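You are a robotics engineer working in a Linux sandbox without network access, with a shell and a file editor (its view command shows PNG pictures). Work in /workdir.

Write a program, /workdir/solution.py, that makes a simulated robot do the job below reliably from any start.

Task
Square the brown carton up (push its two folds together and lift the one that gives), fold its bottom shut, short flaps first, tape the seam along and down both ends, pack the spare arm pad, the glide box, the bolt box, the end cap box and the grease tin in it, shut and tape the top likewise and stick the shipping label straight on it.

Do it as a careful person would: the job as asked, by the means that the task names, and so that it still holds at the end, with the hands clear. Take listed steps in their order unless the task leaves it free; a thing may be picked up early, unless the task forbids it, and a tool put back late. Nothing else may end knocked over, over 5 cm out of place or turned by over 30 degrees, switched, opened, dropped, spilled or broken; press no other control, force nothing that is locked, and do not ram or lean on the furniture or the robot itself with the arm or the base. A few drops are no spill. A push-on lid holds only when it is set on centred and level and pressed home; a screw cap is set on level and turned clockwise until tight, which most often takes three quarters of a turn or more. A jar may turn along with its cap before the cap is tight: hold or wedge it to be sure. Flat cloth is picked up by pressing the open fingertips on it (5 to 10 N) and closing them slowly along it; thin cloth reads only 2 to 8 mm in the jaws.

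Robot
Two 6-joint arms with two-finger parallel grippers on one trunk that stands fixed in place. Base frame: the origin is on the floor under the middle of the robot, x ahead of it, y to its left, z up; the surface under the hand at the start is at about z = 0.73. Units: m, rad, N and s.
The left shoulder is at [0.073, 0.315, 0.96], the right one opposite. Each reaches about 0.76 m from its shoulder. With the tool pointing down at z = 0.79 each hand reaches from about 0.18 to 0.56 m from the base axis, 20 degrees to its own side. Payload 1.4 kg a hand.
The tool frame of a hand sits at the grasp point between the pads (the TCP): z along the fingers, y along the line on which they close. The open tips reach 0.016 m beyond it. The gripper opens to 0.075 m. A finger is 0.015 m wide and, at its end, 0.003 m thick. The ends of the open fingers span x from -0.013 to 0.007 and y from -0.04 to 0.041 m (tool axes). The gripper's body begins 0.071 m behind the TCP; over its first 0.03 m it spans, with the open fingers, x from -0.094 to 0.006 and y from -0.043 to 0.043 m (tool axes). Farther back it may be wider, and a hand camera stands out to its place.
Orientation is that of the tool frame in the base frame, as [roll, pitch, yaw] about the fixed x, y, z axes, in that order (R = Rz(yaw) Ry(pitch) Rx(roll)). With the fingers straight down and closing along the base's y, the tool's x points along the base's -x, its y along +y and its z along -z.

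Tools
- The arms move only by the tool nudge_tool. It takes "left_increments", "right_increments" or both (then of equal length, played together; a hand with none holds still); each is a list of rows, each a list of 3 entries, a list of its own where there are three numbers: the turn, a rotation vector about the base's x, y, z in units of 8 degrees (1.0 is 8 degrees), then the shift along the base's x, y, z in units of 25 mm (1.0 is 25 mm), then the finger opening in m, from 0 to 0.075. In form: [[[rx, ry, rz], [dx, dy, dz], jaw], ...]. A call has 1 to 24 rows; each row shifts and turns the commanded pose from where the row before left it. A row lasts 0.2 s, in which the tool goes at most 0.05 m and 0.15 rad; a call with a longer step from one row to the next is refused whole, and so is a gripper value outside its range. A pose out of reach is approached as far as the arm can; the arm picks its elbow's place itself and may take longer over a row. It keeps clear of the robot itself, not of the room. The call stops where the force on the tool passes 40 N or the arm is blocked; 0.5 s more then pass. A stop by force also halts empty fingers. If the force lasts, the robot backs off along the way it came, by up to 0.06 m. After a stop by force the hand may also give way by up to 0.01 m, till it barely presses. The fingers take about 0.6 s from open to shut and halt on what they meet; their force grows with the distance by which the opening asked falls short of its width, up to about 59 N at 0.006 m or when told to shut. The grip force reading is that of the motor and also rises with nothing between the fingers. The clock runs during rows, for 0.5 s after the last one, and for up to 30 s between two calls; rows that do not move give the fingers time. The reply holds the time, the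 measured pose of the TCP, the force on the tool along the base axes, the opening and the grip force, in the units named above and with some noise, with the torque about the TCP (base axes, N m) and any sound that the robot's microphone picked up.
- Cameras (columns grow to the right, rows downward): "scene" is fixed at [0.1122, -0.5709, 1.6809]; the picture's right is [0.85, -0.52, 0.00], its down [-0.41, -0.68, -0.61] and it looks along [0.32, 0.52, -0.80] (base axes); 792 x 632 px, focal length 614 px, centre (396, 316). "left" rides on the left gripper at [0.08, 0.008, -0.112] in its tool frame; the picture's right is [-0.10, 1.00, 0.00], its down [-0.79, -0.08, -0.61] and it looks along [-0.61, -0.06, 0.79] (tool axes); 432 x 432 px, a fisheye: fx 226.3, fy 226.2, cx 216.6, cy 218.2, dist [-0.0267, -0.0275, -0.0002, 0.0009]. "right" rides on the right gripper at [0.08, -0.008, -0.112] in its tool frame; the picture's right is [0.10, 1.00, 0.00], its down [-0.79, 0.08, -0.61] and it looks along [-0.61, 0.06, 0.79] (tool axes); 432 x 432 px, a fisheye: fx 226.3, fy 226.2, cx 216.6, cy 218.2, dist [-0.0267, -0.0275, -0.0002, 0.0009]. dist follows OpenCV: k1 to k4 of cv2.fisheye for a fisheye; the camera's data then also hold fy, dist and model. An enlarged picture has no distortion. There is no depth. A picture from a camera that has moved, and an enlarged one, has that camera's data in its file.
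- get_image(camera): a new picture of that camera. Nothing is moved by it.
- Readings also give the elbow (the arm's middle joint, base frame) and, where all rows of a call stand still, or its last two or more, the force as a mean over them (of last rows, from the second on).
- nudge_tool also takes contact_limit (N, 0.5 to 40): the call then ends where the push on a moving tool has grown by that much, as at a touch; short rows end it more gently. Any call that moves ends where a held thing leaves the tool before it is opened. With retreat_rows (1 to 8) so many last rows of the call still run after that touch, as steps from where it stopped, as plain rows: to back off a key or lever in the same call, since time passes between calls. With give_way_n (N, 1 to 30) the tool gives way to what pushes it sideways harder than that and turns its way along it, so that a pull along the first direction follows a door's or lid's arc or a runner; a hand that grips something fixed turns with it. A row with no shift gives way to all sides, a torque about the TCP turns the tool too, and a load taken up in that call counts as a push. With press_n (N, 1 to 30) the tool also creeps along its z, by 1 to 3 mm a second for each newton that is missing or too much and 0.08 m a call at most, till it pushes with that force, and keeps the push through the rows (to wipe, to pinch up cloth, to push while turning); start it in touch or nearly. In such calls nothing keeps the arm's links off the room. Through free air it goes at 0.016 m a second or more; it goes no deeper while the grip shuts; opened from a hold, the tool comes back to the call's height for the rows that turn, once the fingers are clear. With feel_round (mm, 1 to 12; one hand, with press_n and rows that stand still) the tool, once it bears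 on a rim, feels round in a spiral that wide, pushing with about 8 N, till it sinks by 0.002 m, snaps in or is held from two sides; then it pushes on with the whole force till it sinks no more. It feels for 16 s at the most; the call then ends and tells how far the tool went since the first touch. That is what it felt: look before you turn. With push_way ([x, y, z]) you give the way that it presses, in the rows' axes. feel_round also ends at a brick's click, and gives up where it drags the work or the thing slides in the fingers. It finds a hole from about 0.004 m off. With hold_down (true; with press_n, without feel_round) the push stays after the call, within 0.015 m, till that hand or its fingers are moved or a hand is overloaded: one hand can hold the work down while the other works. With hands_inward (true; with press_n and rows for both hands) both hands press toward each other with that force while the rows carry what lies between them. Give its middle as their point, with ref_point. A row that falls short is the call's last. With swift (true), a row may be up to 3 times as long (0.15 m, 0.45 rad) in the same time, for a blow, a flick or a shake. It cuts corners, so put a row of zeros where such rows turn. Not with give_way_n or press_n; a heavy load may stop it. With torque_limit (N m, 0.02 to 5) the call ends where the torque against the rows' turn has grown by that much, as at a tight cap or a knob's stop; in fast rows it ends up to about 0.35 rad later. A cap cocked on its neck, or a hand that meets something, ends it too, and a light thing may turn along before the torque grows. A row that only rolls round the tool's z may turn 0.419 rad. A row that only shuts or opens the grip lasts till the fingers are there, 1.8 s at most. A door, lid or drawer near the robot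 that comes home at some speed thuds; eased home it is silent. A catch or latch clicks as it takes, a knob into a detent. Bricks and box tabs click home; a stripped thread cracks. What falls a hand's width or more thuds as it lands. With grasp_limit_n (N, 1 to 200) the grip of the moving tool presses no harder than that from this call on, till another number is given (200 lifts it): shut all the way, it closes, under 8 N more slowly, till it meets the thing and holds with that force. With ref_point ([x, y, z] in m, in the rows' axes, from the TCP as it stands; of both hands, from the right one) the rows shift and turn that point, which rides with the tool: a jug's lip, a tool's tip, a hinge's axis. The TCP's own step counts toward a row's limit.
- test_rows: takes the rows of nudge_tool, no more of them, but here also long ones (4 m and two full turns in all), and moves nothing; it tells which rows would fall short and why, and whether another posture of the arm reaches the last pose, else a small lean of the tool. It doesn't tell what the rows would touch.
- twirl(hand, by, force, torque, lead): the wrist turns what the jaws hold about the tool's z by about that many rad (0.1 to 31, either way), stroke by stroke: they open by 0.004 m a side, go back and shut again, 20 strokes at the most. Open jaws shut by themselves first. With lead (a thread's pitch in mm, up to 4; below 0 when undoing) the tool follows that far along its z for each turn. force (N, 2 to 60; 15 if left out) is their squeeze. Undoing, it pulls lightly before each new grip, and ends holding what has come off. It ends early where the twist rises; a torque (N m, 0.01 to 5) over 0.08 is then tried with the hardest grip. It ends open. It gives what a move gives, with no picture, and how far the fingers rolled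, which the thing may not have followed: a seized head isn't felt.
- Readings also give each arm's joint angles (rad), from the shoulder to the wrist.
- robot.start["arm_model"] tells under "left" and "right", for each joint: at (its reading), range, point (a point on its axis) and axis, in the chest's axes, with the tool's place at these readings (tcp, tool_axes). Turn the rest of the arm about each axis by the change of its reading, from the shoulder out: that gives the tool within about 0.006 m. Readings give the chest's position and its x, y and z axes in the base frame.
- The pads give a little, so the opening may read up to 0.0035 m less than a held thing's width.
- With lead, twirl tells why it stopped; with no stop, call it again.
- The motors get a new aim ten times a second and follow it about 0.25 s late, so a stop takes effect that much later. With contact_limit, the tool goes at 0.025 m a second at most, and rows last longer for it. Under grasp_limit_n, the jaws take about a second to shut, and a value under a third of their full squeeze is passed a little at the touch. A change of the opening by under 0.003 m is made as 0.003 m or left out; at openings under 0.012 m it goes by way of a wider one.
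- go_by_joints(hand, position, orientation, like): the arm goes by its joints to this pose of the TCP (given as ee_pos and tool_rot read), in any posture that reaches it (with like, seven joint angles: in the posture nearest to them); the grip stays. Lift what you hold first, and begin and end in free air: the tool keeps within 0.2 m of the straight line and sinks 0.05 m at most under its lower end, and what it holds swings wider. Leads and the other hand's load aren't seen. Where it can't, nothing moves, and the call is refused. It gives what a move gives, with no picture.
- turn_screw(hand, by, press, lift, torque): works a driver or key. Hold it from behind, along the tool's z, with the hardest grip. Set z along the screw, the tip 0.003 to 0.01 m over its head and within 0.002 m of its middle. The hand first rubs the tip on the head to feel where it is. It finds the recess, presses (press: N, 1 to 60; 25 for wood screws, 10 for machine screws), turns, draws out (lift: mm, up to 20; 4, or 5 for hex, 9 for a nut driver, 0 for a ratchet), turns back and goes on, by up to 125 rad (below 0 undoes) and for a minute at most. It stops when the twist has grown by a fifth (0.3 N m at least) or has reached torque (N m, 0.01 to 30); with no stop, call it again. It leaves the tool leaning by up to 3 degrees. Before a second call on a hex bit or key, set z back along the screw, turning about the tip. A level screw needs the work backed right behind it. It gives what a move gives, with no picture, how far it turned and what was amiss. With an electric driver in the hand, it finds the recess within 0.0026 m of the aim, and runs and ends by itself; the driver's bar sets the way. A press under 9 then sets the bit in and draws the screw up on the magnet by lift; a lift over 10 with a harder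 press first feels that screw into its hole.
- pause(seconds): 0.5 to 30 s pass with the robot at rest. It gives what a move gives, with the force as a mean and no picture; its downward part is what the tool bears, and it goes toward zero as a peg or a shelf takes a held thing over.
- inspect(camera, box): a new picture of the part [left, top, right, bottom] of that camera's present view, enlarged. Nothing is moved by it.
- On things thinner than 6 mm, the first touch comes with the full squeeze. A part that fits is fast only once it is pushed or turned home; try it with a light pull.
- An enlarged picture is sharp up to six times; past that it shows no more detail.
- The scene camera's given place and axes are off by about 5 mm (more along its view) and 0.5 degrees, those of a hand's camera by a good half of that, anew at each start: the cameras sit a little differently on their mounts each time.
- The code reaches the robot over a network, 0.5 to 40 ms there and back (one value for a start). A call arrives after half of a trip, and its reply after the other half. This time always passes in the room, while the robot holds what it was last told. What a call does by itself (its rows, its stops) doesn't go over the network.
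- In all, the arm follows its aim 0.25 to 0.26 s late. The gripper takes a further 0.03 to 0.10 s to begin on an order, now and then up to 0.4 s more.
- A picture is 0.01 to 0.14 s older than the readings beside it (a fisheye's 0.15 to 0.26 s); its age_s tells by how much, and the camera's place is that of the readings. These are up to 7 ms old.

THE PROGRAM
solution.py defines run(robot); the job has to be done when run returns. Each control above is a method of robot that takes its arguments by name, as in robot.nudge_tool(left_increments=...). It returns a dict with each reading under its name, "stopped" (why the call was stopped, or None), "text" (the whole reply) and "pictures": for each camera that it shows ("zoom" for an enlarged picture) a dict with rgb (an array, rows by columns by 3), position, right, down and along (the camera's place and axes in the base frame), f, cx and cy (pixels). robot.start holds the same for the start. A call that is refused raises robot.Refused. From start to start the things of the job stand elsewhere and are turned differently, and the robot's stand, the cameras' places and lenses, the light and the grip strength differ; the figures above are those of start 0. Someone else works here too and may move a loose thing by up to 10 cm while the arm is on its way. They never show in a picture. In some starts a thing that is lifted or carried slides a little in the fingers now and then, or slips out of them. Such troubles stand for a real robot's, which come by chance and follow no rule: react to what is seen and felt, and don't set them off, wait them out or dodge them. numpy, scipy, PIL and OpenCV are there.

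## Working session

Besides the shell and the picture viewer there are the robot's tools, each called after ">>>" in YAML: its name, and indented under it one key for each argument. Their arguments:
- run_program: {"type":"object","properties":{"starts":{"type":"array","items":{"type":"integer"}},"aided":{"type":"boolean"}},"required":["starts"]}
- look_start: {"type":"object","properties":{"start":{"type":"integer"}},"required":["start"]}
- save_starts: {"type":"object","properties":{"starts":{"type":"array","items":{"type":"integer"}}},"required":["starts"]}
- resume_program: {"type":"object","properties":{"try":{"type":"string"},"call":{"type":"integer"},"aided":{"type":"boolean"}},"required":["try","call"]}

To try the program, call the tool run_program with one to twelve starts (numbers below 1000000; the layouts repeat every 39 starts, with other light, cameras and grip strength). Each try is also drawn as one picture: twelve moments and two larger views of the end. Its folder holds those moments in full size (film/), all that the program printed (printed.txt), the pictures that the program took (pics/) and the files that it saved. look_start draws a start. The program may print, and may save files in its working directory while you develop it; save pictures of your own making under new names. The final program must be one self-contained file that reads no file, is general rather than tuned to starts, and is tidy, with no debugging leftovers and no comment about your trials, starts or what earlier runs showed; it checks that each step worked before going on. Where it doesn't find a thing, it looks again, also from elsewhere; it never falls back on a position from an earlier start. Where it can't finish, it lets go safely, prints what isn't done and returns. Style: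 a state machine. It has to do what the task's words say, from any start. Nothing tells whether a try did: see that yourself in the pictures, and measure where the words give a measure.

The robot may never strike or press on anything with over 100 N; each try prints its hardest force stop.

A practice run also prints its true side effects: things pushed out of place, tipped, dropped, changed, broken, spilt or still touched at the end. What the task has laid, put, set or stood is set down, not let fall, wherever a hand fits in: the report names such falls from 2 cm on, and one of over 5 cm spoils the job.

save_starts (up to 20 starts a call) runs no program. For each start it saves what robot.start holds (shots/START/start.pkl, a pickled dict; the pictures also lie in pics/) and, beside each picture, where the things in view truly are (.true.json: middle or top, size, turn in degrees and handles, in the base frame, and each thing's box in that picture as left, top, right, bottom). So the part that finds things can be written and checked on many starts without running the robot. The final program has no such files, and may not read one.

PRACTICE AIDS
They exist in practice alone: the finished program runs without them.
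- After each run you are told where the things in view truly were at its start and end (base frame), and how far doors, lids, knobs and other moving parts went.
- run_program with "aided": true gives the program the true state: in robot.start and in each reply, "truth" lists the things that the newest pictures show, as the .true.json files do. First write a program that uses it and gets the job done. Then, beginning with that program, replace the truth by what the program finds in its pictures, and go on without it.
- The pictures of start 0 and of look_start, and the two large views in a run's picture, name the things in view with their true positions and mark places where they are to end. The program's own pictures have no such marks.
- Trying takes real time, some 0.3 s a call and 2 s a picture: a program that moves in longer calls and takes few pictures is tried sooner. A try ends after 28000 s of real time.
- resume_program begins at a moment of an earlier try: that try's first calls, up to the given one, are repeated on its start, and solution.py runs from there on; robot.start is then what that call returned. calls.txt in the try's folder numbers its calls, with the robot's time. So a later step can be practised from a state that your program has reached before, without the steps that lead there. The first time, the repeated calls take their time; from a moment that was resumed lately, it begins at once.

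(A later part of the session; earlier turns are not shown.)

```bash
cd /workdir; ls; wc -l src/*; ls runs | tail -8; grep -n "def square_up" -A70 src/job.py
```

```text
dev
final_097.py
pics
runs
shots
solution.py
src
src_081
src_083
src_085
src_086
src_097
src_old_1914
start0
view
   324 src/arms.py
    58 src/body.py
   267 src/eyes.py
   121 src/geometry.py
     6 src/head.py
  1019 src/job.py
   122 src/poses.py
   118 src/shapes.py
   262 src/vision.py
  2297 total
101_start21
101_start22
101_start23
101_start24
101_start25
101_start26
101_start27
103_start20
447:    def square_up(self):
448-        """Lifts the right fold till the carton is square, and on past that, so that it stays open."""
449-        arms, carton = self.arms, self.eyes.carton
450-        right, start = arms['right'], max(carton.opening / DEG - 5, 12)
451-
452-        def held(place, opening, out=0.0):
453-            return right.eased(lambda lean: cradle(place, opening, lean, out), range(14, 60, 2))
454-
455-        goals = dict(left=self.at_fold('left', carton.place, LEFT_FOLD + 0.008, 0.035), right=raised(held(carton.place, start, 0.02), 0.02))
456-        place = self.go_to_carton(goals, dict(left=0, right=CRADLE_JAW), opening=0.05).place
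457-        stop = self.touch_down(place, dict(left=LEFT_FOLD + 0.008))['left']
458-        arms.move(dict(right=held(place, start, 0.02)), 0.015)
459-        arms.move(dict(right=held(place, start, -0.005)), 0.01)
460-        place, across = place @ shift(0, stop[1] - LEFT_FOLD - 0.006, 0), place[:3, 1]
461-        arms.play(dict(right=[held(place, a) for a in np.arange(start + 3, 62, 4)]), pushes=dict(right=3 * across))
462-        arms.play(dict(right=[held(place, a) for a in range(62, 91, 4)]), pushes=dict(right=1.5 * across - 2 * Z))
463-        peek('ninety')  # dev
464-        arms.move(dict(left=self.at_fold('left', place, LEFT_FOLD + 0.006, 0.018), right=held(place, 90)), 0.008,
465-                  pushes=dict(left=0 * Z, right=1.5 * across - Z))
466-        place = self.tube_place(place)
467-        arms.move(dict(left=self.at_fold('left', place, LEFT_FOLD + 0.004, 0.018), right=held(place, 90)), 0.012,
468-                  pushes=dict(left=-2.5 * across, right=2 * across - Z))
469-        self.expect(place=place, opening=np.pi / 2)
470-        carton = self.look_at_carton(*HANDS, opening=0.15)
471-        if carton.opening < 70 * DEG:
472-            raise Trouble('the right fold slipped out of the hand')
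473-        place = carton.place
474-        arms.play(dict(right=[held(place, a) for a in range(91, 96)]), pushes=dict(right=2 * across - 6 * Z))
475-        peek('shifted')  # dev
476-        arms.move(dict(left=self.at_fold('left', place, LEFT_FOLD + 0.06, 0.05)), pushes=dict(left=0 * Z))
477-        self.park('left')
478-        peek('alone')  # dev
479-        arms.play(dict(right=[held(place, a) for a in range(99, 115, 3)]), pushes=dict(right=across - 6 * Z))
480-        peek('114')  # dev
481-        arms.play(dict(right=[held(place, a) for a in range(116, 141, 4)]), pushes=dict(right=-2 * Z), rest=10)
482-        peek('over')  # dev
483-        arms.play(dict(right=[raised(held(place, a), 0.006) for a in range(136, 110, -4)]), pushes=dict(right=0 * Z), rest=0)
484-        arms.move(dict(right=right.above(held(place, 111), 0.06)), 0.015)
485-        guesses = [self.eyes.carton._replace(opening=a * DEG) for a in (25, 50, 75, 100)]
486-        if not 60 * DEG < self.look_at_carton(*HANDS, guesses=guesses, opening=0.15).opening < 115 * DEG:
487-            raise Trouble("the carton doesn't stay square")
488-        self.done.add('square the carton up')
489-        return 'stand_up'
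490-
491-    def stand_up(self):
492-        """Takes the tube by its two short bottom flaps and stands it at the station, bottom up."""
493-        arms, carton, end = self.arms, self.eyes.carton, self.station()
494-        slopes = dict(left=26, right=26)
495-
496-        def ready(hand, back):
497-            return raised(pinch(hand, carton.middle(), carton.opening, slopes[hand], -back), 0.04)
498-
499-        backs = {h: arms[h].easiest(lambda back: ready(h, back), (0.018, 0.014, 0.01, 0.006), 0.07) for h in HANDS}
500-        carton = self.go_to_carton({h: ready(h, backs[h]) for h in HANDS}, dict(left=0.04, right=0.04), opening=0.1)
501-        for depth in (0.01 - min(backs.values()), PINCH_DEPTH):
502-            arms.move({h: pinch(h, carton.middle(), carton.opening, slopes[h], depth) for h in HANDS}, 0.012)
503-            arms.settle(*HANDS)
504-        start = level(*carton.middle()[:2, 3], heading(carton.place))
505-
506-        def hold(hand, angle, lift, slope=None):
507-            return pinch(hand, tipped(start, end, angle, lift), np.pi / 2, slopes[hand] if slope is None else slope)
508-
509-        def carry(stages):
510-            arms.move({h: [hold(h, *stage) for stage in stages] for h in HANDS})
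511-            say('carried')  # dev
512-            peek('carried')  # dev
513-            if min(map(arms.opening, HANDS)) < 0.001:
514-                raise Trouble('a flap slipped out of the jaws')
515-
516-        arms.stay(5, jaws=SHUT, grasp_limit_n=20)
517-        say('pinch')  # dev
```

```bash
cd /workdir; cat src/arms.py
```

```text
# ---------------------------------------------------------------- moving

STIFFNESS = vec(80, 80, 80, 9.6, 9.6, 9.6)
FRICTION = vec(0.006, 0.021, 0.0165, 0.017, 0.02, 0.014)
# The bar that the arms stand on, and the robot's mast.
TRUNK = [box(shift(-0.09, 0, 0.845), (0.47, 1.0, 0.13), GREY), disc(shift(-0.05, 0, 1.2), 0.1, 0.8, GREY)]
FIXED = TRUNK + [box(shift(0.75, 0, TABLE - 0.05), (1.0, 3.0, 0.1), GREY)]
ROOM, ELBOW_BENT = 0.025, vec(0, 0, 0.36, 0, 0, 0)


class Trouble(Exception):
    """A step didn't go as it should."""


def find_way(start, end, allowed):
    """A short row of postures from start to end over allowed ones, found by growing a tree from each; or none."""
    def free(a, b):
        return all(map(allowed, np.linspace(b, a, int(np.abs(b - a).max() / 0.06) + 2)[:-1]))

    def nearest(tree, angles):
        return min(tree, key=lambda way: np.abs(way[-1] - angles).sum())

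    if free(start, end):
        return [start, end]
    chance, trees = np.random.default_rng(0), ([[start]], [[end]])
    for k in range(1500):
        aim = np.clip(start + chance.random() * (end - start) + chance.normal(0, 0.6, 6), JOINT_LOW + ELBOW_BENT + 0.1, JOINT_HIGH - 0.1)
        way = nearest(trees[k % 2], aim)
        angles = way[-1] + (aim - way[-1]) * min(1, chance.uniform(0.05, 0.35) / np.abs(aim - way[-1]).max())
        if free(way[-1], angles):
            trees[k % 2].append(way + [angles])
            back = nearest(trees[1 - k % 2], angles)
            if free(angles, back[-1]):
                break
    else:
        return []
    way = (way + [angles] + back[::-1])[::-1 if k % 2 else 1]
    for _ in range(40):
        i, j = np.sort(chance.choice(len(way) - 1, 2, replace=False))
        a, b = (way[n] + chance.random() * (way[n + 1] - way[n]) for n in (i, j))
        if free(a, b):
            way = way[:i + 1] + [a, b] + way[j + 1:]
    short = way[:1]
    while len(way) > 1:
        way = way[max(n for n in range(1, len(way)) if n == 1 or free(way[0], way[n])):]
        short.append(way[0])
    return short


def stretched(poses, count):
    """So many poses along a row of them, after the first."""
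    marks = np.linspace(0, len(poses) - 1.000001, count + 1)[1:]
    return [blend(poses[int(mark)], poses[int(mark) + 1], mark % 1) for mark in marks]


class Arm:
    """One arm: how its readings stray from the truth, what it was last told, and what it bears."""

    def __init__(self, hand, reply):
        self.hand, self.side = hand, SIDE[hand]
        self.stray, self.friction = np.zeros(9), np.array([FRICTION, FRICTION])
        self.jaw, self.held, self.point, self.lost = 0.075, None, TIP * Z, False
        self.start_over(reply)

    def start_over(self, reply):
        self.told = read_pose(reply, self.hand)
        self.goal = self.true_pose(inverse(self.hand, self.told)[0], self.stray)
        self.lead, self.push = np.zeros(6), np.zeros(3)

    def lag(self):
        """How far friction keeps each joint behind its aim, after the way it went last."""
        return self.lead * np.where(self.lead > 0, *self.friction)

    def true_pose(self, angles, stray):
        """Where the tool is when the joints read these angles; stray holds six joint offsets and a shift."""
        return shift(stray[6:]) @ forward(self.hand, angles + stray[:6])[0]

    def set_stray(self, stray):
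        self.goal, self.stray = self.true_pose(self.angles(self.goal)[0], stray), stray

    def angles(self, pose):
        """The joint readings at which the tool truly has this pose, and their margin to the joints' ends."""
        true, margin = inverse(self.hand, shift(-self.stray[6:]) @ pose)
        angles = true - self.stray[:6]
        return angles, min(margin, (angles - JOINT_LOW).min(), (JOINT_HIGH - angles).min())

    def margin(self, pose):
        return self.angles(pose)[1]

    def ease(self, pose, others=()):
        """How well a pose is within reach: by its margin to the joints' ends and by the room for all but the fingers."""
        angles, margin = self.angles(pose)
        return min(margin, 4 * clearance(arm_balls(self.hand, angles, 0)[UPPER_BALLS:ARM_BALLS + len(PALM)], [*TRUNK, *others]))

    def easiest(self, make, options, margin=0.1):
        """The first option for which make gives poses well within reach, or else the one nearest to that."""
        margins = []
        for option in options:
            margins.append(min(map(self.ease, np.reshape(make(option), (-1, 4, 4)))))
            if margins[-1] >= margin:
                break
        return options[int(np.argmax(margins))]

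    def eased(self, make, options=range(0, 60, 2), margin=0.1):
        """The pose that make gives for the easiest option."""
        return make(self.easiest(make, options, margin))

    def above(self, pose, height):
        return self.leant(raised(pose, height), 0.1, 50)

    def leant(self, pose, margin, most):
        """A pose leaning toward the shoulder about the working point, by as few degrees as give that margin."""
        if self.margin(pose) >= margin:
            return pose
        point = apply(pose, self.point)
        axis = unit(np.cross(point - SHOULDER[self.hand], Z))
        return self.eased(lambda lean: turn(lean * DEG * axis, point) @ pose, np.arange(0, most, 1), margin)

    def balls(self, angles, jaw, loaded=True):
        balls = arm_balls(self.hand, angles + self.stray[:6], jaw) + np.r_[self.stray[6:], 0]
        if self.held and loaded:
            balls = np.vstack([balls, moved(self.true_pose(angles, self.stray) @ self.held.pose, self.held.balls)])
        return balls

    def sag(self, angles, push):
        """How far the soft joints give under a push and under the weight of what is held."""
        pose, points, axes = forward(self.hand, angles + self.stray[:6])
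        torque = np.cross(axes, apply(pose, self.point) - points) @ push
        if self.held:
            torque += np.cross(axes, (pose @ self.held.pose)[:3, 3] - points) @ Z * self.held.weight
        return torque / STIFFNESS

    def route(self, goal, jaw, obstacles, other_arm=None):
        """Poses, a row apart, that take the arm to a goal with room to spare; none if no way is found."""
        def gaps(angles):
            balls = self.balls(angles, min(jaw, self.jaw))
            return vec(clearance(balls[UPPER_BALLS:], obstacles + FIXED), ball_gap(balls[:UPPER_BALLS], balls[ARM_BALLS:]),
                       1 if other_arm is None else ball_gap(balls, other_arm))

        def roomy(angles, room=ROOM):
            need = np.min([gap + 0.04 * np.abs(angles - end).max() for end, gap in zip(ends, end_gaps)], 0)
            return (gaps(angles) > np.minimum(need, room) - 0.004).all()

        ends = [self.angles(pose)[0] for pose in (self.goal, goal)]
        end_gaps = [gaps(end) for end in ends]
        way, poses = find_way(*ends, roomy) or find_way(*ends, lambda angles: roomy(angles, 0.6 * ROOM)), []
        for a, b in zip(way, way[1:]):
            fine = [self.true_pose(angles, self.stray) for angles in np.linspace(a, b, 9)]
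            count = max(pieces_between(p, q, 0.04 / 8, 0.135 / 8) for p, q in zip(fine, fine[1:]))
            poses += [self.true_pose(angles, self.stray) for angles in np.linspace(a, b, count + 1)[1:]]
        return poses


class Arms:
    """Moves both arms in true coordinates, making up for their stray, friction and softness."""

    def __init__(self, robot):
        self.robot, self.reply = robot, robot.start
        self.arm = {hand: Arm(hand, robot.start) for hand in HANDS}

    def __getitem__(self, hand):
        return self.arm[hand]

    def call(self, name, **arguments):
        try:
            self.reply = getattr(self.robot, name)(**arguments)
        except self.robot.Refused as refusal:
            raise Trouble(f'{name} was refused: {refusal}') from refusal

    def heard(self):
        return str(self.reply.get('heard') or '')

    def read(self, hand):
        return inverse(hand, read_pose(self.reply, hand))[0]

    def pose(self, hand):
        return self[hand].true_pose(self.read(hand), self[hand].stray)

    def tip(self, hand):
        return apply(self.pose(hand), self[hand].point)

    def opening(self, hand):
        return self.reply[hand + '_opening']

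    def force(self, hand):
        """The push of a hand at rest, reckoned from how far its joints lag their aim."""
        arm, angles = self[hand], self.read(hand)
        lag = inverse(hand, arm.told)[0] - angles - arm.lag() - arm.sag(angles, np.zeros(3))
        give = np.column_stack([arm.sag(angles, way) - arm.sag(angles, 0 * way) for way in np.eye(3)])
        return np.linalg.lstsq(give / FRICTION[:, None], lag / FRICTION, rcond=None)[0]

    def play(self, paths, jaws=None, pushes=None, rest=2, **options):
        """Takes each hand through its poses, a row each; jaws and pushes are one value, or a list of one for each."""
        count = max(map(len, paths.values()))
        aims = {hand: self.aims(self[hand], path, (jaws or {}).get(hand), (pushes or {}).get(hand), count, rest)
                for hand, path in paths.items()}
        rows = {hand: [] for hand in paths}
        for k in range(count + rest):
            pieces = max(pieces_between(self[hand].told, aims[hand][k][0], 0.049, 0.148) for hand in paths)
            for hand in paths:
                arm, (aim, jaw) = self[hand], aims[hand][k]
                spin = rotvec(aim[:3, :3] @ arm.told[:3, :3].T) / (8 * DEG * pieces)
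                rows[hand] += [[spin.tolist(), ((aim - arm.told)[:3, 3] / (0.025 * pieces)).tolist(), jaw]] * pieces
                arm.told, arm.jaw = aim, jaw
        total = len(rows[hand])
        for part in np.array_split(np.arange(total), -(-total // 24)):
            self.call('nudge_tool', **{hand + '_increments': [rows[hand][k] for k in part] for hand in rows}, **options)
            shortfalls = [float(length) for length in re.findall(r'short by ([\d.]+) m', self.reply['text'])]
            for hand in paths:
                self[hand].lost |= bool(self.reply['stopped'] or shortfalls)
            if self.reply['stopped'] or max(shortfalls, default=0) > 0.006:
                for hand in paths:
                    self[hand].start_over(self.reply)
                raise Trouble(self.reply['stopped'] or 'a hand fell short of its place')

    @staticmethod
    def aims(arm, path, jaw, push, count, rest):
        """What the arm must be told, row by row, so that it follows a path with a push."""
        jaws = np.atleast_1d(arm.jaw if jaw is None else jaw)
        pushes = np.atleast_2d(arm.push if push is None else push)
        if len(pushes) == 1:
            pushes = np.linspace(arm.push, pushes[0], min(count, 4) + 1)[1:]
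        last, aims = arm.angles(arm.goal)[0], []
        for k in range(count + rest):
            arm.goal, arm.push = path[min(k, len(path) - 1)], pushes[min(k, len(pushes) - 1)]
            arm.goal = arm.leant(arm.goal, 0.03, 12)
            angles = arm.angles(arm.goal)[0]
            arm.lead, last = np.clip(arm.lead + (angles - last) / 0.004, -1, 1), angles
            aim = angles + arm.lag() + arm.sag(angles, arm.push)
            aim = np.clip(aim, JOINT_LOW + ELBOW_BENT + 0.004, JOINT_HIGH - 0.004)
            aims.append((forward(arm.hand, aim)[0], float(jaws[min(k, len(jaws) - 1)])))
        return aims

    def move(self, goals, step=0.03, **rest):
        """Takes each hand straight to a pose, or through a list of them, keeping pace with the other hand."""
        ways = {hand: [self[hand].goal] + (goal if isinstance(goal, list) else [goal]) for hand, goal in goals.items()}
        paths = {hand: [] for hand in ways}
        for k in range(1, max(map(len, ways.values()))):
            legs = {hand: (way[min(k - 1, len(way) - 1)], way[min(k, len(way) - 1)]) for hand, way in ways.items()}
            count = max(pieces_between(a, b, step, 0.12) for a, b in legs.values())
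            for hand, (a, b) in legs.items():
                paths[hand] += [blend(a, b, (i + 1) / count) for i in range(count)]
        self.play(paths, **rest)

    def stay(self, rows=1, jaws=None, pushes=None, **options):
        """Changes the jaws or the pushes where the hands stand."""
        self.play({hand: [self[hand].goal] * rows for hand in {**(jaws or {}), **(pushes or {})}}, jaws, pushes, **options)

    def ease_off(self, *hands):
        """Takes the pushes off, and lets the hands stay where they have got to."""
        self.play({hand: [self.pose(hand)] * 2 for hand in hands}, pushes={hand: 0 * Z for hand in hands}, rest=0)

    def wait(self, seconds):
        self.call('pause', seconds=seconds)

    def settle(self, *hands):
        """Takes out what friction has left of the way, in free air."""
        for _ in range(2):
            paths = {}
            for hand in hands:
                arm = self[hand]
                error = arm.angles(arm.goal)[0] - self.read(hand)
                off = np.abs(error) > 0.005
                if off.any():
                    learnt = off * error * np.array([arm.lead == 1, arm.lead == -1]) * arm.lead
                    arm.friction = np.clip(arm.friction + learnt, -0.01, 0.05)
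                    arm.lead = np.where(off, np.sign(error), arm.lead)
                    paths[hand] = [arm.goal]
            if paths:
                self.play(paths)

    def anchor(self, hand):
        """Makes the arm's command known again after a stop, by naming the present pose outright."""
        arm, reply = self[hand], self.reply
        self.call('go_by_joints', hand=hand, position=reply[hand + '_ee_pos'], orientation=reply[hand + '_tool_rot'],
                  like=reply[hand + '_joint angles'])
        arm.start_over(reply)
        arm.lost = False

    def plan(self, goals, obstacles, jaws):
        """Ways through free air to poses, round whatever is in the way: one set if the hands can go together, else
        one for each in turn. None if no way is found."""
        def balls(hand, pose):
            return self[hand].balls(self[hand].angles(pose)[0], min(jaws[hand], self[hand].jaw))

        ends = {hand: (self[hand].goal, goals.get(hand, self[hand].goal)) for hand in HANDS}
        ways = {hand: self[hand].route(ends[hand][1], jaws[hand], obstacles) for hand in HANDS}
        if not all(ways.values()):
            return None
        count = max(map(len, ways.values()))
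        ways = {hand: stretched([self[hand].goal] + way, count) for hand, way in ways.items()}
        need = min(ROOM, *(ball_gap(*map(balls, HANDS, pair)) for pair in zip(*ends.values()))) - 0.004
        if all(ball_gap(*map(balls, HANDS, pair)) > need for pair in zip(*ways.values())):
            return [{hand: ways[hand] for hand in goals}]
        for one, other in (HANDS, HANDS[::-1]):
            ways = {one: self[one].route(ends[one][1], jaws[one], obstacles, balls(other, ends[other][0])),
                    other: self[other].route(ends[other][1], jaws[other], obstacles, balls(one, ends[one][1]))}
            if all(ways.values()):
                return [{hand: way} for hand, way in ways.items() if hand in goals]
        return None

    def travel(self, goals, obstacles, jaws=None):
        """Takes the hands through free air to poses, and tells whether a way was found."""
        if any(self[hand].margin(goal) < -0.05 for hand, goal in goals.items()):
            raise Trouble("a hand can't reach its place")
        jaws = {hand: (jaws or {}).get(hand, self[hand].jaw) for hand in HANDS}
        legs = self.plan(goals, obstacles, jaws)
        for ways in legs or ():
            self.follow(ways, jaws)
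        return bool(legs)

    def follow(self, ways, jaws):
        """Plays ways through free air; jaws close before them and open after them. There an arm that was stopped
        earlier learns its command anew."""
        for hand in ways:
            self[hand].friction = (self[hand].friction + FRICTION) / 2
        self.play({hand: [self[hand].goal] * 2 + way for hand, way in ways.items()},
                  {hand: [min(jaws[hand], self[hand].jaw)] * (1 + len(way)) + [jaws[hand]] for hand, way in ways.items()})
        for hand, way in ways.items():
            if self[hand].lost:
                self.anchor(hand)
                self.move({hand: way[-1]})
```

```bash
cd /workdir; for s in 20 21 22 23 24 25 26 27; do echo == $s; grep -n -E "^ *[0-9.]* *(114|over|alone)|114|over " runs/101_start$s/log.txt | head -6 | cut -c1-260; done
```

```text
== 20
23:77 clamp left [-30.3 128.7 -2.6] right [ -27. -285.3 6.3] floor -0.55 over 6.84 span 413.97
24:79 clamp left [-30.5 128.5 -2.6] right [ -26. -284.3 10.5] floor -0.55 over 11.03 span 412.74
40:129    alone T[0.536 0.026 0.818] a[1.00 0.08 0.01] b5 tilt -0 open 96.1 bot 0/0/0/-0 top 1/0/0/-0 F [ 0 0 -1] [-1 2 -5]
41:131    114 T[0.527 0.057 0.806] a[1.00 0.06 0.00] b3 tilt -0 open 121.3 bot 1/0/0/-0 top 1/0/0/-0 F [ 0 0 -1] [-1 -1 -3]
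42:133    over T[0.531 0.081 0.793] a[1.00 0.06 0.00] b3 tilt -0 open 135.0 bot 1/0/0/-0 top 1/0/0/-0 F [0 0 0] [ 0 1 -4]
82:223 == recover t=319
== 21
27:92 clamp left [-23.8 127.6 -0.6] right [ -24.6 -287. 13.3] floor -0.80 over 14.08 span 414.52
28:94 clamp left [-23.8 127.4 -0.6] right [ -27.1 -288. 8.1] floor -0.80 over 8.85 span 415.35
29:96 clamp left [-23.9 127.3 -0.7] right [ -26.7 -287.8 9.5] floor -0.80 over 10.28 span 415.07
37:114    gave nearer 16.5 T[0.543 0.091 0.779] a[1.00 0.00 0.00] b0 tilt 0 open 31.8 bot 0/0/0/-0 top ?/0/0/-0 F [ 0 -7 -6] [-1 7 1]
45:146    alone T[0.542 0.056 0.818] a[0.99 0.12 0.00] b7 tilt -0 open 95.8 bot 0/0/0/-0 top 1/0/0/-0 F [ 1 -1 -2] [-1 1 -5]
46:148    114 T[0.530 0.087 0.807] a[0.99 0.10 0.00] b6 tilt -0 open 119.4 bot 1/0/0/-0 top 1/0/0/-0 F [ 1 -1 -2] [-1 -1 -3]
== 22
23:78 clamp left [-36.4 126.4 1.1] right [ -26.5 -285.1 10.5] floor -0.84 over 11.35 span 411.56
39:129    alone T[0.554 0.032 0.818] a[0.98 -0.20 0.00] b-12 tilt 0 open 95.5 bot 0/0/0/-0 top 1/0/0/-0 F [ 1 -1 -3] [ 0 2 -5]
40:131    114 T[0.553 0.067 0.805] a[0.98 -0.22 -0.00] b-13 tilt -0 open 122.2 bot 1/0/0/-0 top 1/0/0/-0 F [ 1 -1 -3] [ 0 -1 -3]
41:133    over T[0.574 0.097 0.793] a[0.97 -0.23 0.00] b-13 tilt -0 open 135.0 bot 1/0/0/-0 top 1/0/0/-0 F [ 1 -1 -3] [ 1 1 -4]
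164:321 == turn_over t=439
399:774    over T[0.472 0.016 0.782] a[-0.00 0.00 1.00] b-79 tilt 0 open 88.6 bot 90/90/90/90 top 90/91/90/94 F [0 2 2] [0 0 0]
== 23
21:77 clamp left [-27.9 129.9 -0. ] right [ -24.7 -280.9 16.4] floor -0.37 over 16.77 span 410.81
22:79 clamp left [-27.9 129.8 -0. ] right [ -26. -284.1 11.6] floor -0.37 over 11.97 span 413.89
23:81 clamp left [-27.9 129.7 0. ] right [ -24.6 -283.3 11. ] floor -0.37 over 11.35 span 412.94
39:132    alone T[0.550 0.048 0.818] a[1.00 0.07 0.00] b4 tilt 0 open 95.7 bot 0/0/0/-0 top 1/0/0/-0 F [0 0 0] [-1 2 -5]
40:134    114 T[0.533 0.076 0.801] a[1.00 0.06 0.00] b3 tilt 0 open 127.0 bot 1/0/0/-0 top 1/0/0/-0 F [0 0 0] [ 0 -2 -2]
41:136    over T[0.540 0.102 0.793] a[1.00 0.06 -0.00] b3 tilt -0 open 135.0 bot 1/0/0/-0 top 1/0/0/-0 F [0 0 0] [ 3 2 -6]
== 24
23:79 clamp left [-22.6 129.5 -1.3] right [ -30.2 -282.7 8.8] floor -0.32 over 9.14 span 412.20
24:81 clamp left [-22.6 129.3 -1.3] right [ -30.5 -282.7 8.9] floor -0.32 over 9.22 span 411.96
25:83 clamp left [-22.6 129.2 -1.3] right [ -29.4 -282.5 10.5] floor -0.32 over 10.84 span 411.65
37:114 carton met [0.51] at 0.530 0.107 -3 open 23 flaps 0/-1/0/0 err [1.3 2.2 1.3] -0.2 tilt 0 open 22.5 bot 0/0/0/-0 top 0/0/0/-0
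41:134    alone T[0.533 0.028 0.818] a[1.00 0.01 -0.00] b1 tilt -0 open 96.7 bot 0/0/0/-0 top 1/0/0/-0 F [0 0 0] [ 0 2 -5]
42:136    114 T[0.526 0.063 0.803] a[1.00 -0.02 -0.00] b-1 tilt 0 open 124.9 bot 1/0/0/-0 top 1/0/0/-0 F [0 0 0] [ 0 -1 -3]
== 25
21:75 clamp left [-21.8 128.8 1.2] right [ -29.2 -284.6 5.6] floor -1.25 over 6.88 span 413.35
22:77 clamp left [-21.8 128.8 1.3] right [ -28. -283.8 11.9] floor -1.25 over 13.12 span 412.56
23:79 clamp left [-21.8 129. 1.6] right [ -24.4 -283.6 11.9] floor -1.25 over 13.19 span 412.51
24:81 clamp left [-21.8 129. 1.6] right [ -26.8 -283.6 10. ] floor -1.25 over 11.28 span 412.55
40:132    alone T[0.558 0.032 0.818] a[1.00 -0.07 0.00] b-4 tilt -0 open 96.2 bot 0/0/0/-0 top 1/0/0/-0 F [0 0 0] [ 0 2 -5]
41:134    114 T[0.552 0.069 0.804] a[0.99 -0.12 0.00] b-7 tilt -0 open 123.3 bot 1/0/0/-0 top 1/0/0/-0 F [0 0 0] [ 0 -1 -3]
== 26
21:75 clamp left [-26.2 127. -0.4] right [ -26.7 -286.7 11.3] floor -0.57 over 11.88 span 413.64
37:126    alone T[0.537 0.019 0.818] a[0.99 -0.11 -0.00] b-6 tilt 0 open 95.4 bot 0/0/0/-0 top 0/0/0/-0 F [ 0 0 -3] [ 0 2 -5]
38:128    114 T[0.537 0.058 0.807] a[0.99 -0.12 -0.00] b-7 tilt -0 open 120.3 bot 1/0/0/-0 top 0/0/0/-0 F [ 0 0 -3] [ 0 -1 -4]
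39:130    over T[0.544 0.080 0.793] a[0.99 -0.12 0.00] b-7 tilt -0 open 135.0 bot 1/0/0/-0 top 0/0/0/-0 F [ 0 0 -3] [ 2 1 -5]
158:307 == recover t=427
250:432 == turn_over t=584
== 27
29:94 clamp left [-30. 128.6 -3.1] right [ -25.8 -284.4 7. ] floor -1.41 over 8.41 span 413.02
30:96 clamp left [-29.9 128.5 -3. ] right [ -26.3 -284. 10.2] floor -1.41 over 11.61 span 412.54
38:114    gave nearer 19.3 T[0.537 0.004 0.781] a[1.00 -0.09 0.00] b-5 tilt 0 open 33.9 bot 0/0/0/-0 top 0/0/-1/-0 F [ 0 -8 -5] [ 1 6 -1]
46:147    alone T[0.531 -0.002 0.818] a[1.00 -0.06 0.00] b-3 tilt 0 open 94.7 bot 0/0/0/-0 top 0/0/-1/-0 F [ 0 0 -2] [ 0 2 -6]
47:149    114 T[0.531 0.031 0.808] a[1.00 -0.07 -0.00] b-4 tilt -0 open 118.5 bot 0/0/0/-0 top 0/0/-1/-0 F [ 0 0 -2] [-1 -1 -5]
48:151    over T[0.531 0.055 0.793] a[0.99 -0.11 0.00] b-6 tilt -0 open 135.0 bot 0/0/0/-0 top 0/0/-1/-0 F [ 0 0 -2] [ 1 1 -6]
```

```bash
cd /workdir; sed -n 36,62p runs/101_start24/log.txt | cut -c1-240; grep -n "def cradle" -A16 src/poses.py; for s in 20 21 22 23 24 25 26 27; do grep -A2 -E "^[0-9]+ +over T.*bot [01-]" runs/101_start$s/log.txt | head -3 | cut -c1-200; done
```

```text
110 == square_up t=146
114 carton met [0.51] at 0.530 0.107 -3 open 23 flaps 0/-1/0/0 err [1.3 2.2 1.3] -0.2 tilt 0 open 22.5 bot 0/0/0/-0 top 0/0/0/-0
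124    ninety T[0.529 0.105 0.819] a[1.00 -0.05 -0.00] b-3 tilt 1 open 87.7 bot 0/0/0/-0 top 0/0/0/-0 F [ 0 0 -3] [ 1 2 -3]
129 carton met [0.46] at 0.531 0.025 -1 open 87 flaps 0/-1/0/1 err [ 2. 2.8 -3.2] -0.5 tilt 2 open 89.6 bot 0/0/0/-0 top 0/0/0/-0
131    shifted T[0.533 0.022 0.821] a[1.00 0.02 0.00] b1 tilt 1 open 94.9 bot 0/0/0/-0 top 0/0/0/-0 F [ 0 -3 2] [ 0 4 -7]
134    alone T[0.533 0.028 0.818] a[1.00 0.01 -0.00] b1 tilt -0 open 96.7 bot 0/0/0/-0 top 1/0/0/-0 F [0 0 0] [ 0 2 -5]
136    114 T[0.526 0.063 0.803] a[1.00 -0.02 -0.00] b-1 tilt 0 open 124.9 bot 1/0/0/-0 top 1/0/0/-0 F [0 0 0] [ 0 -1 -3]
137    ! nudge_tool {'stopped': 'stopped in row 8 (right hand): the force on the tool passed its limit at 40 N (the readings are from after the stop); the commanded pose is now the measured 
138    TROUBLE square_up stopped in row 8 (right hand): the force on the tool passed its limit at 40 N (the readings are from after the stop); the commanded pose is now the measured one T[0.527 0.073 0.794] a[1.00 -0.01 -0.00] b-0 tilt -0 o
138 == recover t=180
148 carton met [0.48 0.33 0.43 0.80 0.80] at 0.526 0.015 -1 open 89 flaps 0/-0/-0/1 err [0.9 1. 0.4] 0.2 tilt 0 open 89.1 bot 1/0/0/0 top 1/0/0/-0
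148 == stand_up t=193
152 carton met [0.67] at 0.527 0.014 -1 open 89 flaps 2/1/0/1 err [1.3 0.2 0.4] 0.1 tilt 0 open 89.1 bot 1/0/0/0 top 1/0/0/-0
159    pinch l dp [ 6 -3 6] F [-0.2 0.1 -1.8] jaw 3.0
159    pinch r dp [ 2 2 -1] F [-2.6 -0.5 2.4] jaw 3.1
160    carried l dp [1 2 7] F [-0.2 -0.2 -2.2] jaw 3.0
160    carried r dp [1 0 1] F [-0.2 0. -0.1] jaw 3.1
161    carried T[0.442 0.020 0.893] a[0.65 0.04 -0.76] b2 tilt 1 open 89.2 bot 1/-1/0/2 top 1/0/0/-0 F [ 0 0 -2] [0 0 0]
168    carried l dp [0 1 4] F [0.3 0. 0.6] jaw 3.0
168    carried r dp [1 4 4] F [-0.5 -0.8 -0.4] jaw 3.1
169    carried T[0.411 0.012 0.871] a[-0.02 0.03 -1.00] b61 tilt 2 open 85.1 bot 1/-2/0/2 top 1/0/0/-0 F [0 0 1] [ 0 -1 0]
174 carton met [0.59] at 0.413 0.014 61 open 85 flaps 3/-0/-0/-0 err [ 2.1 -0.3 0.9] -0.2 tilt -0 open 85.0 bot 1/-1/0/1 top 1/0/0/-0
174 == fold_short t=236
178 carton met [0.61] at 0.414 0.013 61 open 85 flaps 3/-0/-1/-0 err [ 2.5 -1.1 0.9] 0.1 tilt -0 open 85.0 bot 1/-1/0/1 top 1/0/0/-0
181    stroke 18 18 tips 17 14 reach 61 65 T[0.412 0.015 0.866] a[-0.00 0.00 -1.00] b62 tilt 0 open 85.0 bot 1/14/0/12 top 1/0/0/-0 F [ 2 -2 0] [-3 1 -1]
183    stroke 45 45 tips 43 25 reach 61 62 T[0.412 0.014 0.866] a[-0.00 0.00 -1.00] b61 tilt 0 open 85.4 bot -1/39/0/23 top 1/0/0/-0 F [ 2 -2 -2] [-4 4 -5]
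185    stroke 75 75 tips 74 71 reach 61 56 T[0.415 0.018 0.866] a[-0.00 0.00 -1.00] b60 tilt 0 open 86.8 bot -2/69/-2/68 top 1/0/0/-0 F [ 1 0 -3] [-1 1 -4]
39:def cradle(place, opening, lean, out=0.0):
40-    """The right hand's open jaws over the lying carton's upper right corner."""
41-    tilt = np.interp(opening, (40, 93, 111), (25, 32, 6))
42-    sin, cos = np.sin(tilt * DEG), np.cos(tilt * DEG)
43-    sunk = np.interp(opening, (60, 90, 93, 111), (CRADLE_JAW * sin * sin / cos, 0, 0, -0.009))
44-    corner = vec(0, RIGHT_FOLD, 0.014) + right_fold(opening)
45-    return slanted('right', place, corner + (0, CRADLE_JAW / 2 * cos + sunk - out, -CRADLE_JAW / 2 * sin), lean, tilt)
46-
47-
48-def pinch(hand, middle, opening, slope, depth=PINCH_DEPTH):
49-    """Jaws round the edge of a short flap of the open tube, sloping down to the front wall by so many degrees."""
50-    wall = middle @ wall_frames(opening)[2 - SIDE[hand]]
51-    way = vec(np.cos(slope * DEG), -SIDE[hand] * np.sin(slope * DEG), 0)
52-    return wall @ poke((depth - CREASES[1] - FLAP, 0, 0), way, -SIDE[hand] * Y)
53-
54-
55-def tipped(start, end, angle, lift):
133    over T[0.531 0.081 0.793] a[1.00 0.06 0.00] b3 tilt -0 open 135.0 bot 1/0/0/-0 top 1/0/0/-0 F [0 0 0] [ 0 1 -4]
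138 carton met [0.28 0.36 0.63 0.59] at 0.529 0.012 3 open 85 flaps 0/0/-0/0 err [-2.3 0.4 0.3] -0.2 tilt 0 open 85.3 bot 1/0/0/-0 top 1/0/0/-0
138 == stand_up t=174
150    over T[0.533 0.111 0.793] a[1.00 0.09 -0.00] b5 tilt -0 open 135.0 bot 1/0/0/-0 top 1/0/0/-0 F [ 1 -1 -2] [ 1 1 -4]
155 carton met [0.36 0.32 0.73 0.64] at 0.541 0.042 5 open 86 flaps -1/-1/1/0 err [-0.1 2.2 0.3] -0.3 tilt 0 open 85.1 bot 1/0/0/-0 top 1/0/0/-0
155 == stand_up t=195
133    over T[0.574 0.097 0.793] a[0.97 -0.23 0.00] b-13 tilt -0 open 135.0 bot 1/0/0/-0 top 1/0/0/-0 F [ 1 -1 -3] [ 1 1 -4]
138 carton met [0.43 0.35 0.71 0.71] at 0.559 0.039 -13 open 87 flaps 0/0/0/0 err [-0. 4.8 0.4] 0.4 tilt 0 open 85.2 bot 1/0/0/-0 top 1/0/0/-0
138 == stand_up t=173
136    over T[0.540 0.102 0.793] a[1.00 0.06 -0.00] b3 tilt -0 open 135.0 bot 1/0/0/-0 top 1/0/0/-0 F [0 0 0] [ 3 2 -6]
141 carton met [0.34 0.38 0.73 0.75] at 0.546 0.035 4 open 86 flaps -0/-0/-1/-0 err [-0.7 2.3 0.3] 0.2 tilt 0 open 86.2 bot 1/0/0/-0 top 1/0/0/-0
141 == stand_up t=185
136    over T[0.563 0.094 0.793] a[0.99 -0.12 0.00] b-7 tilt -0 open 135.0 bot 1/0/0/-0 top 1/0/0/-0 F [0 0 1] [ 2 1 -5]
141 carton met [0.31 0.41 0.67 0.69] at 0.554 0.026 -6 open 86 flaps -0/-0/0/0 err [-1.1 2. 0.3] 0.5 tilt 0 open 85.9 bot 1/0/0/-0 top 1/0/0/-0
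141 == stand_up t=186
130    over T[0.544 0.080 0.793] a[0.99 -0.12 0.00] b-7 tilt -0 open 135.0 bot 1/0/0/-0 top 0/0/0/-0 F [ 0 0 -3] [ 2 1 -5]
135 carton met [0.36 0.37 0.66 0.43] at 0.536 0.013 -7 open 82 flaps -1/-0/0/0 err [-0.4 3.4 0.1] 0.2 tilt -0 open 84.2 bot 1/0/0/-0 top 0/0/0/-0
135 == stand_up t=174
151    over T[0.531 0.055 0.793] a[0.99 -0.11 0.00] b-6 tilt -0 open 135.0 bot 0/0/0/-0 top 0/0/-1/-0 F [ 0 0 -2] [ 1 1 -6]
156 carton met [0.34 0.28 0.49 0.52] at 0.518 -0.022 -6 open 88 flaps 0/0/0/0 err [-1.7 9.6 0.4] 0.3 tilt 0 open 85.0 bot 0/0/0/-0 top 0/0/-1/-0
156 == stand_up t=195
```

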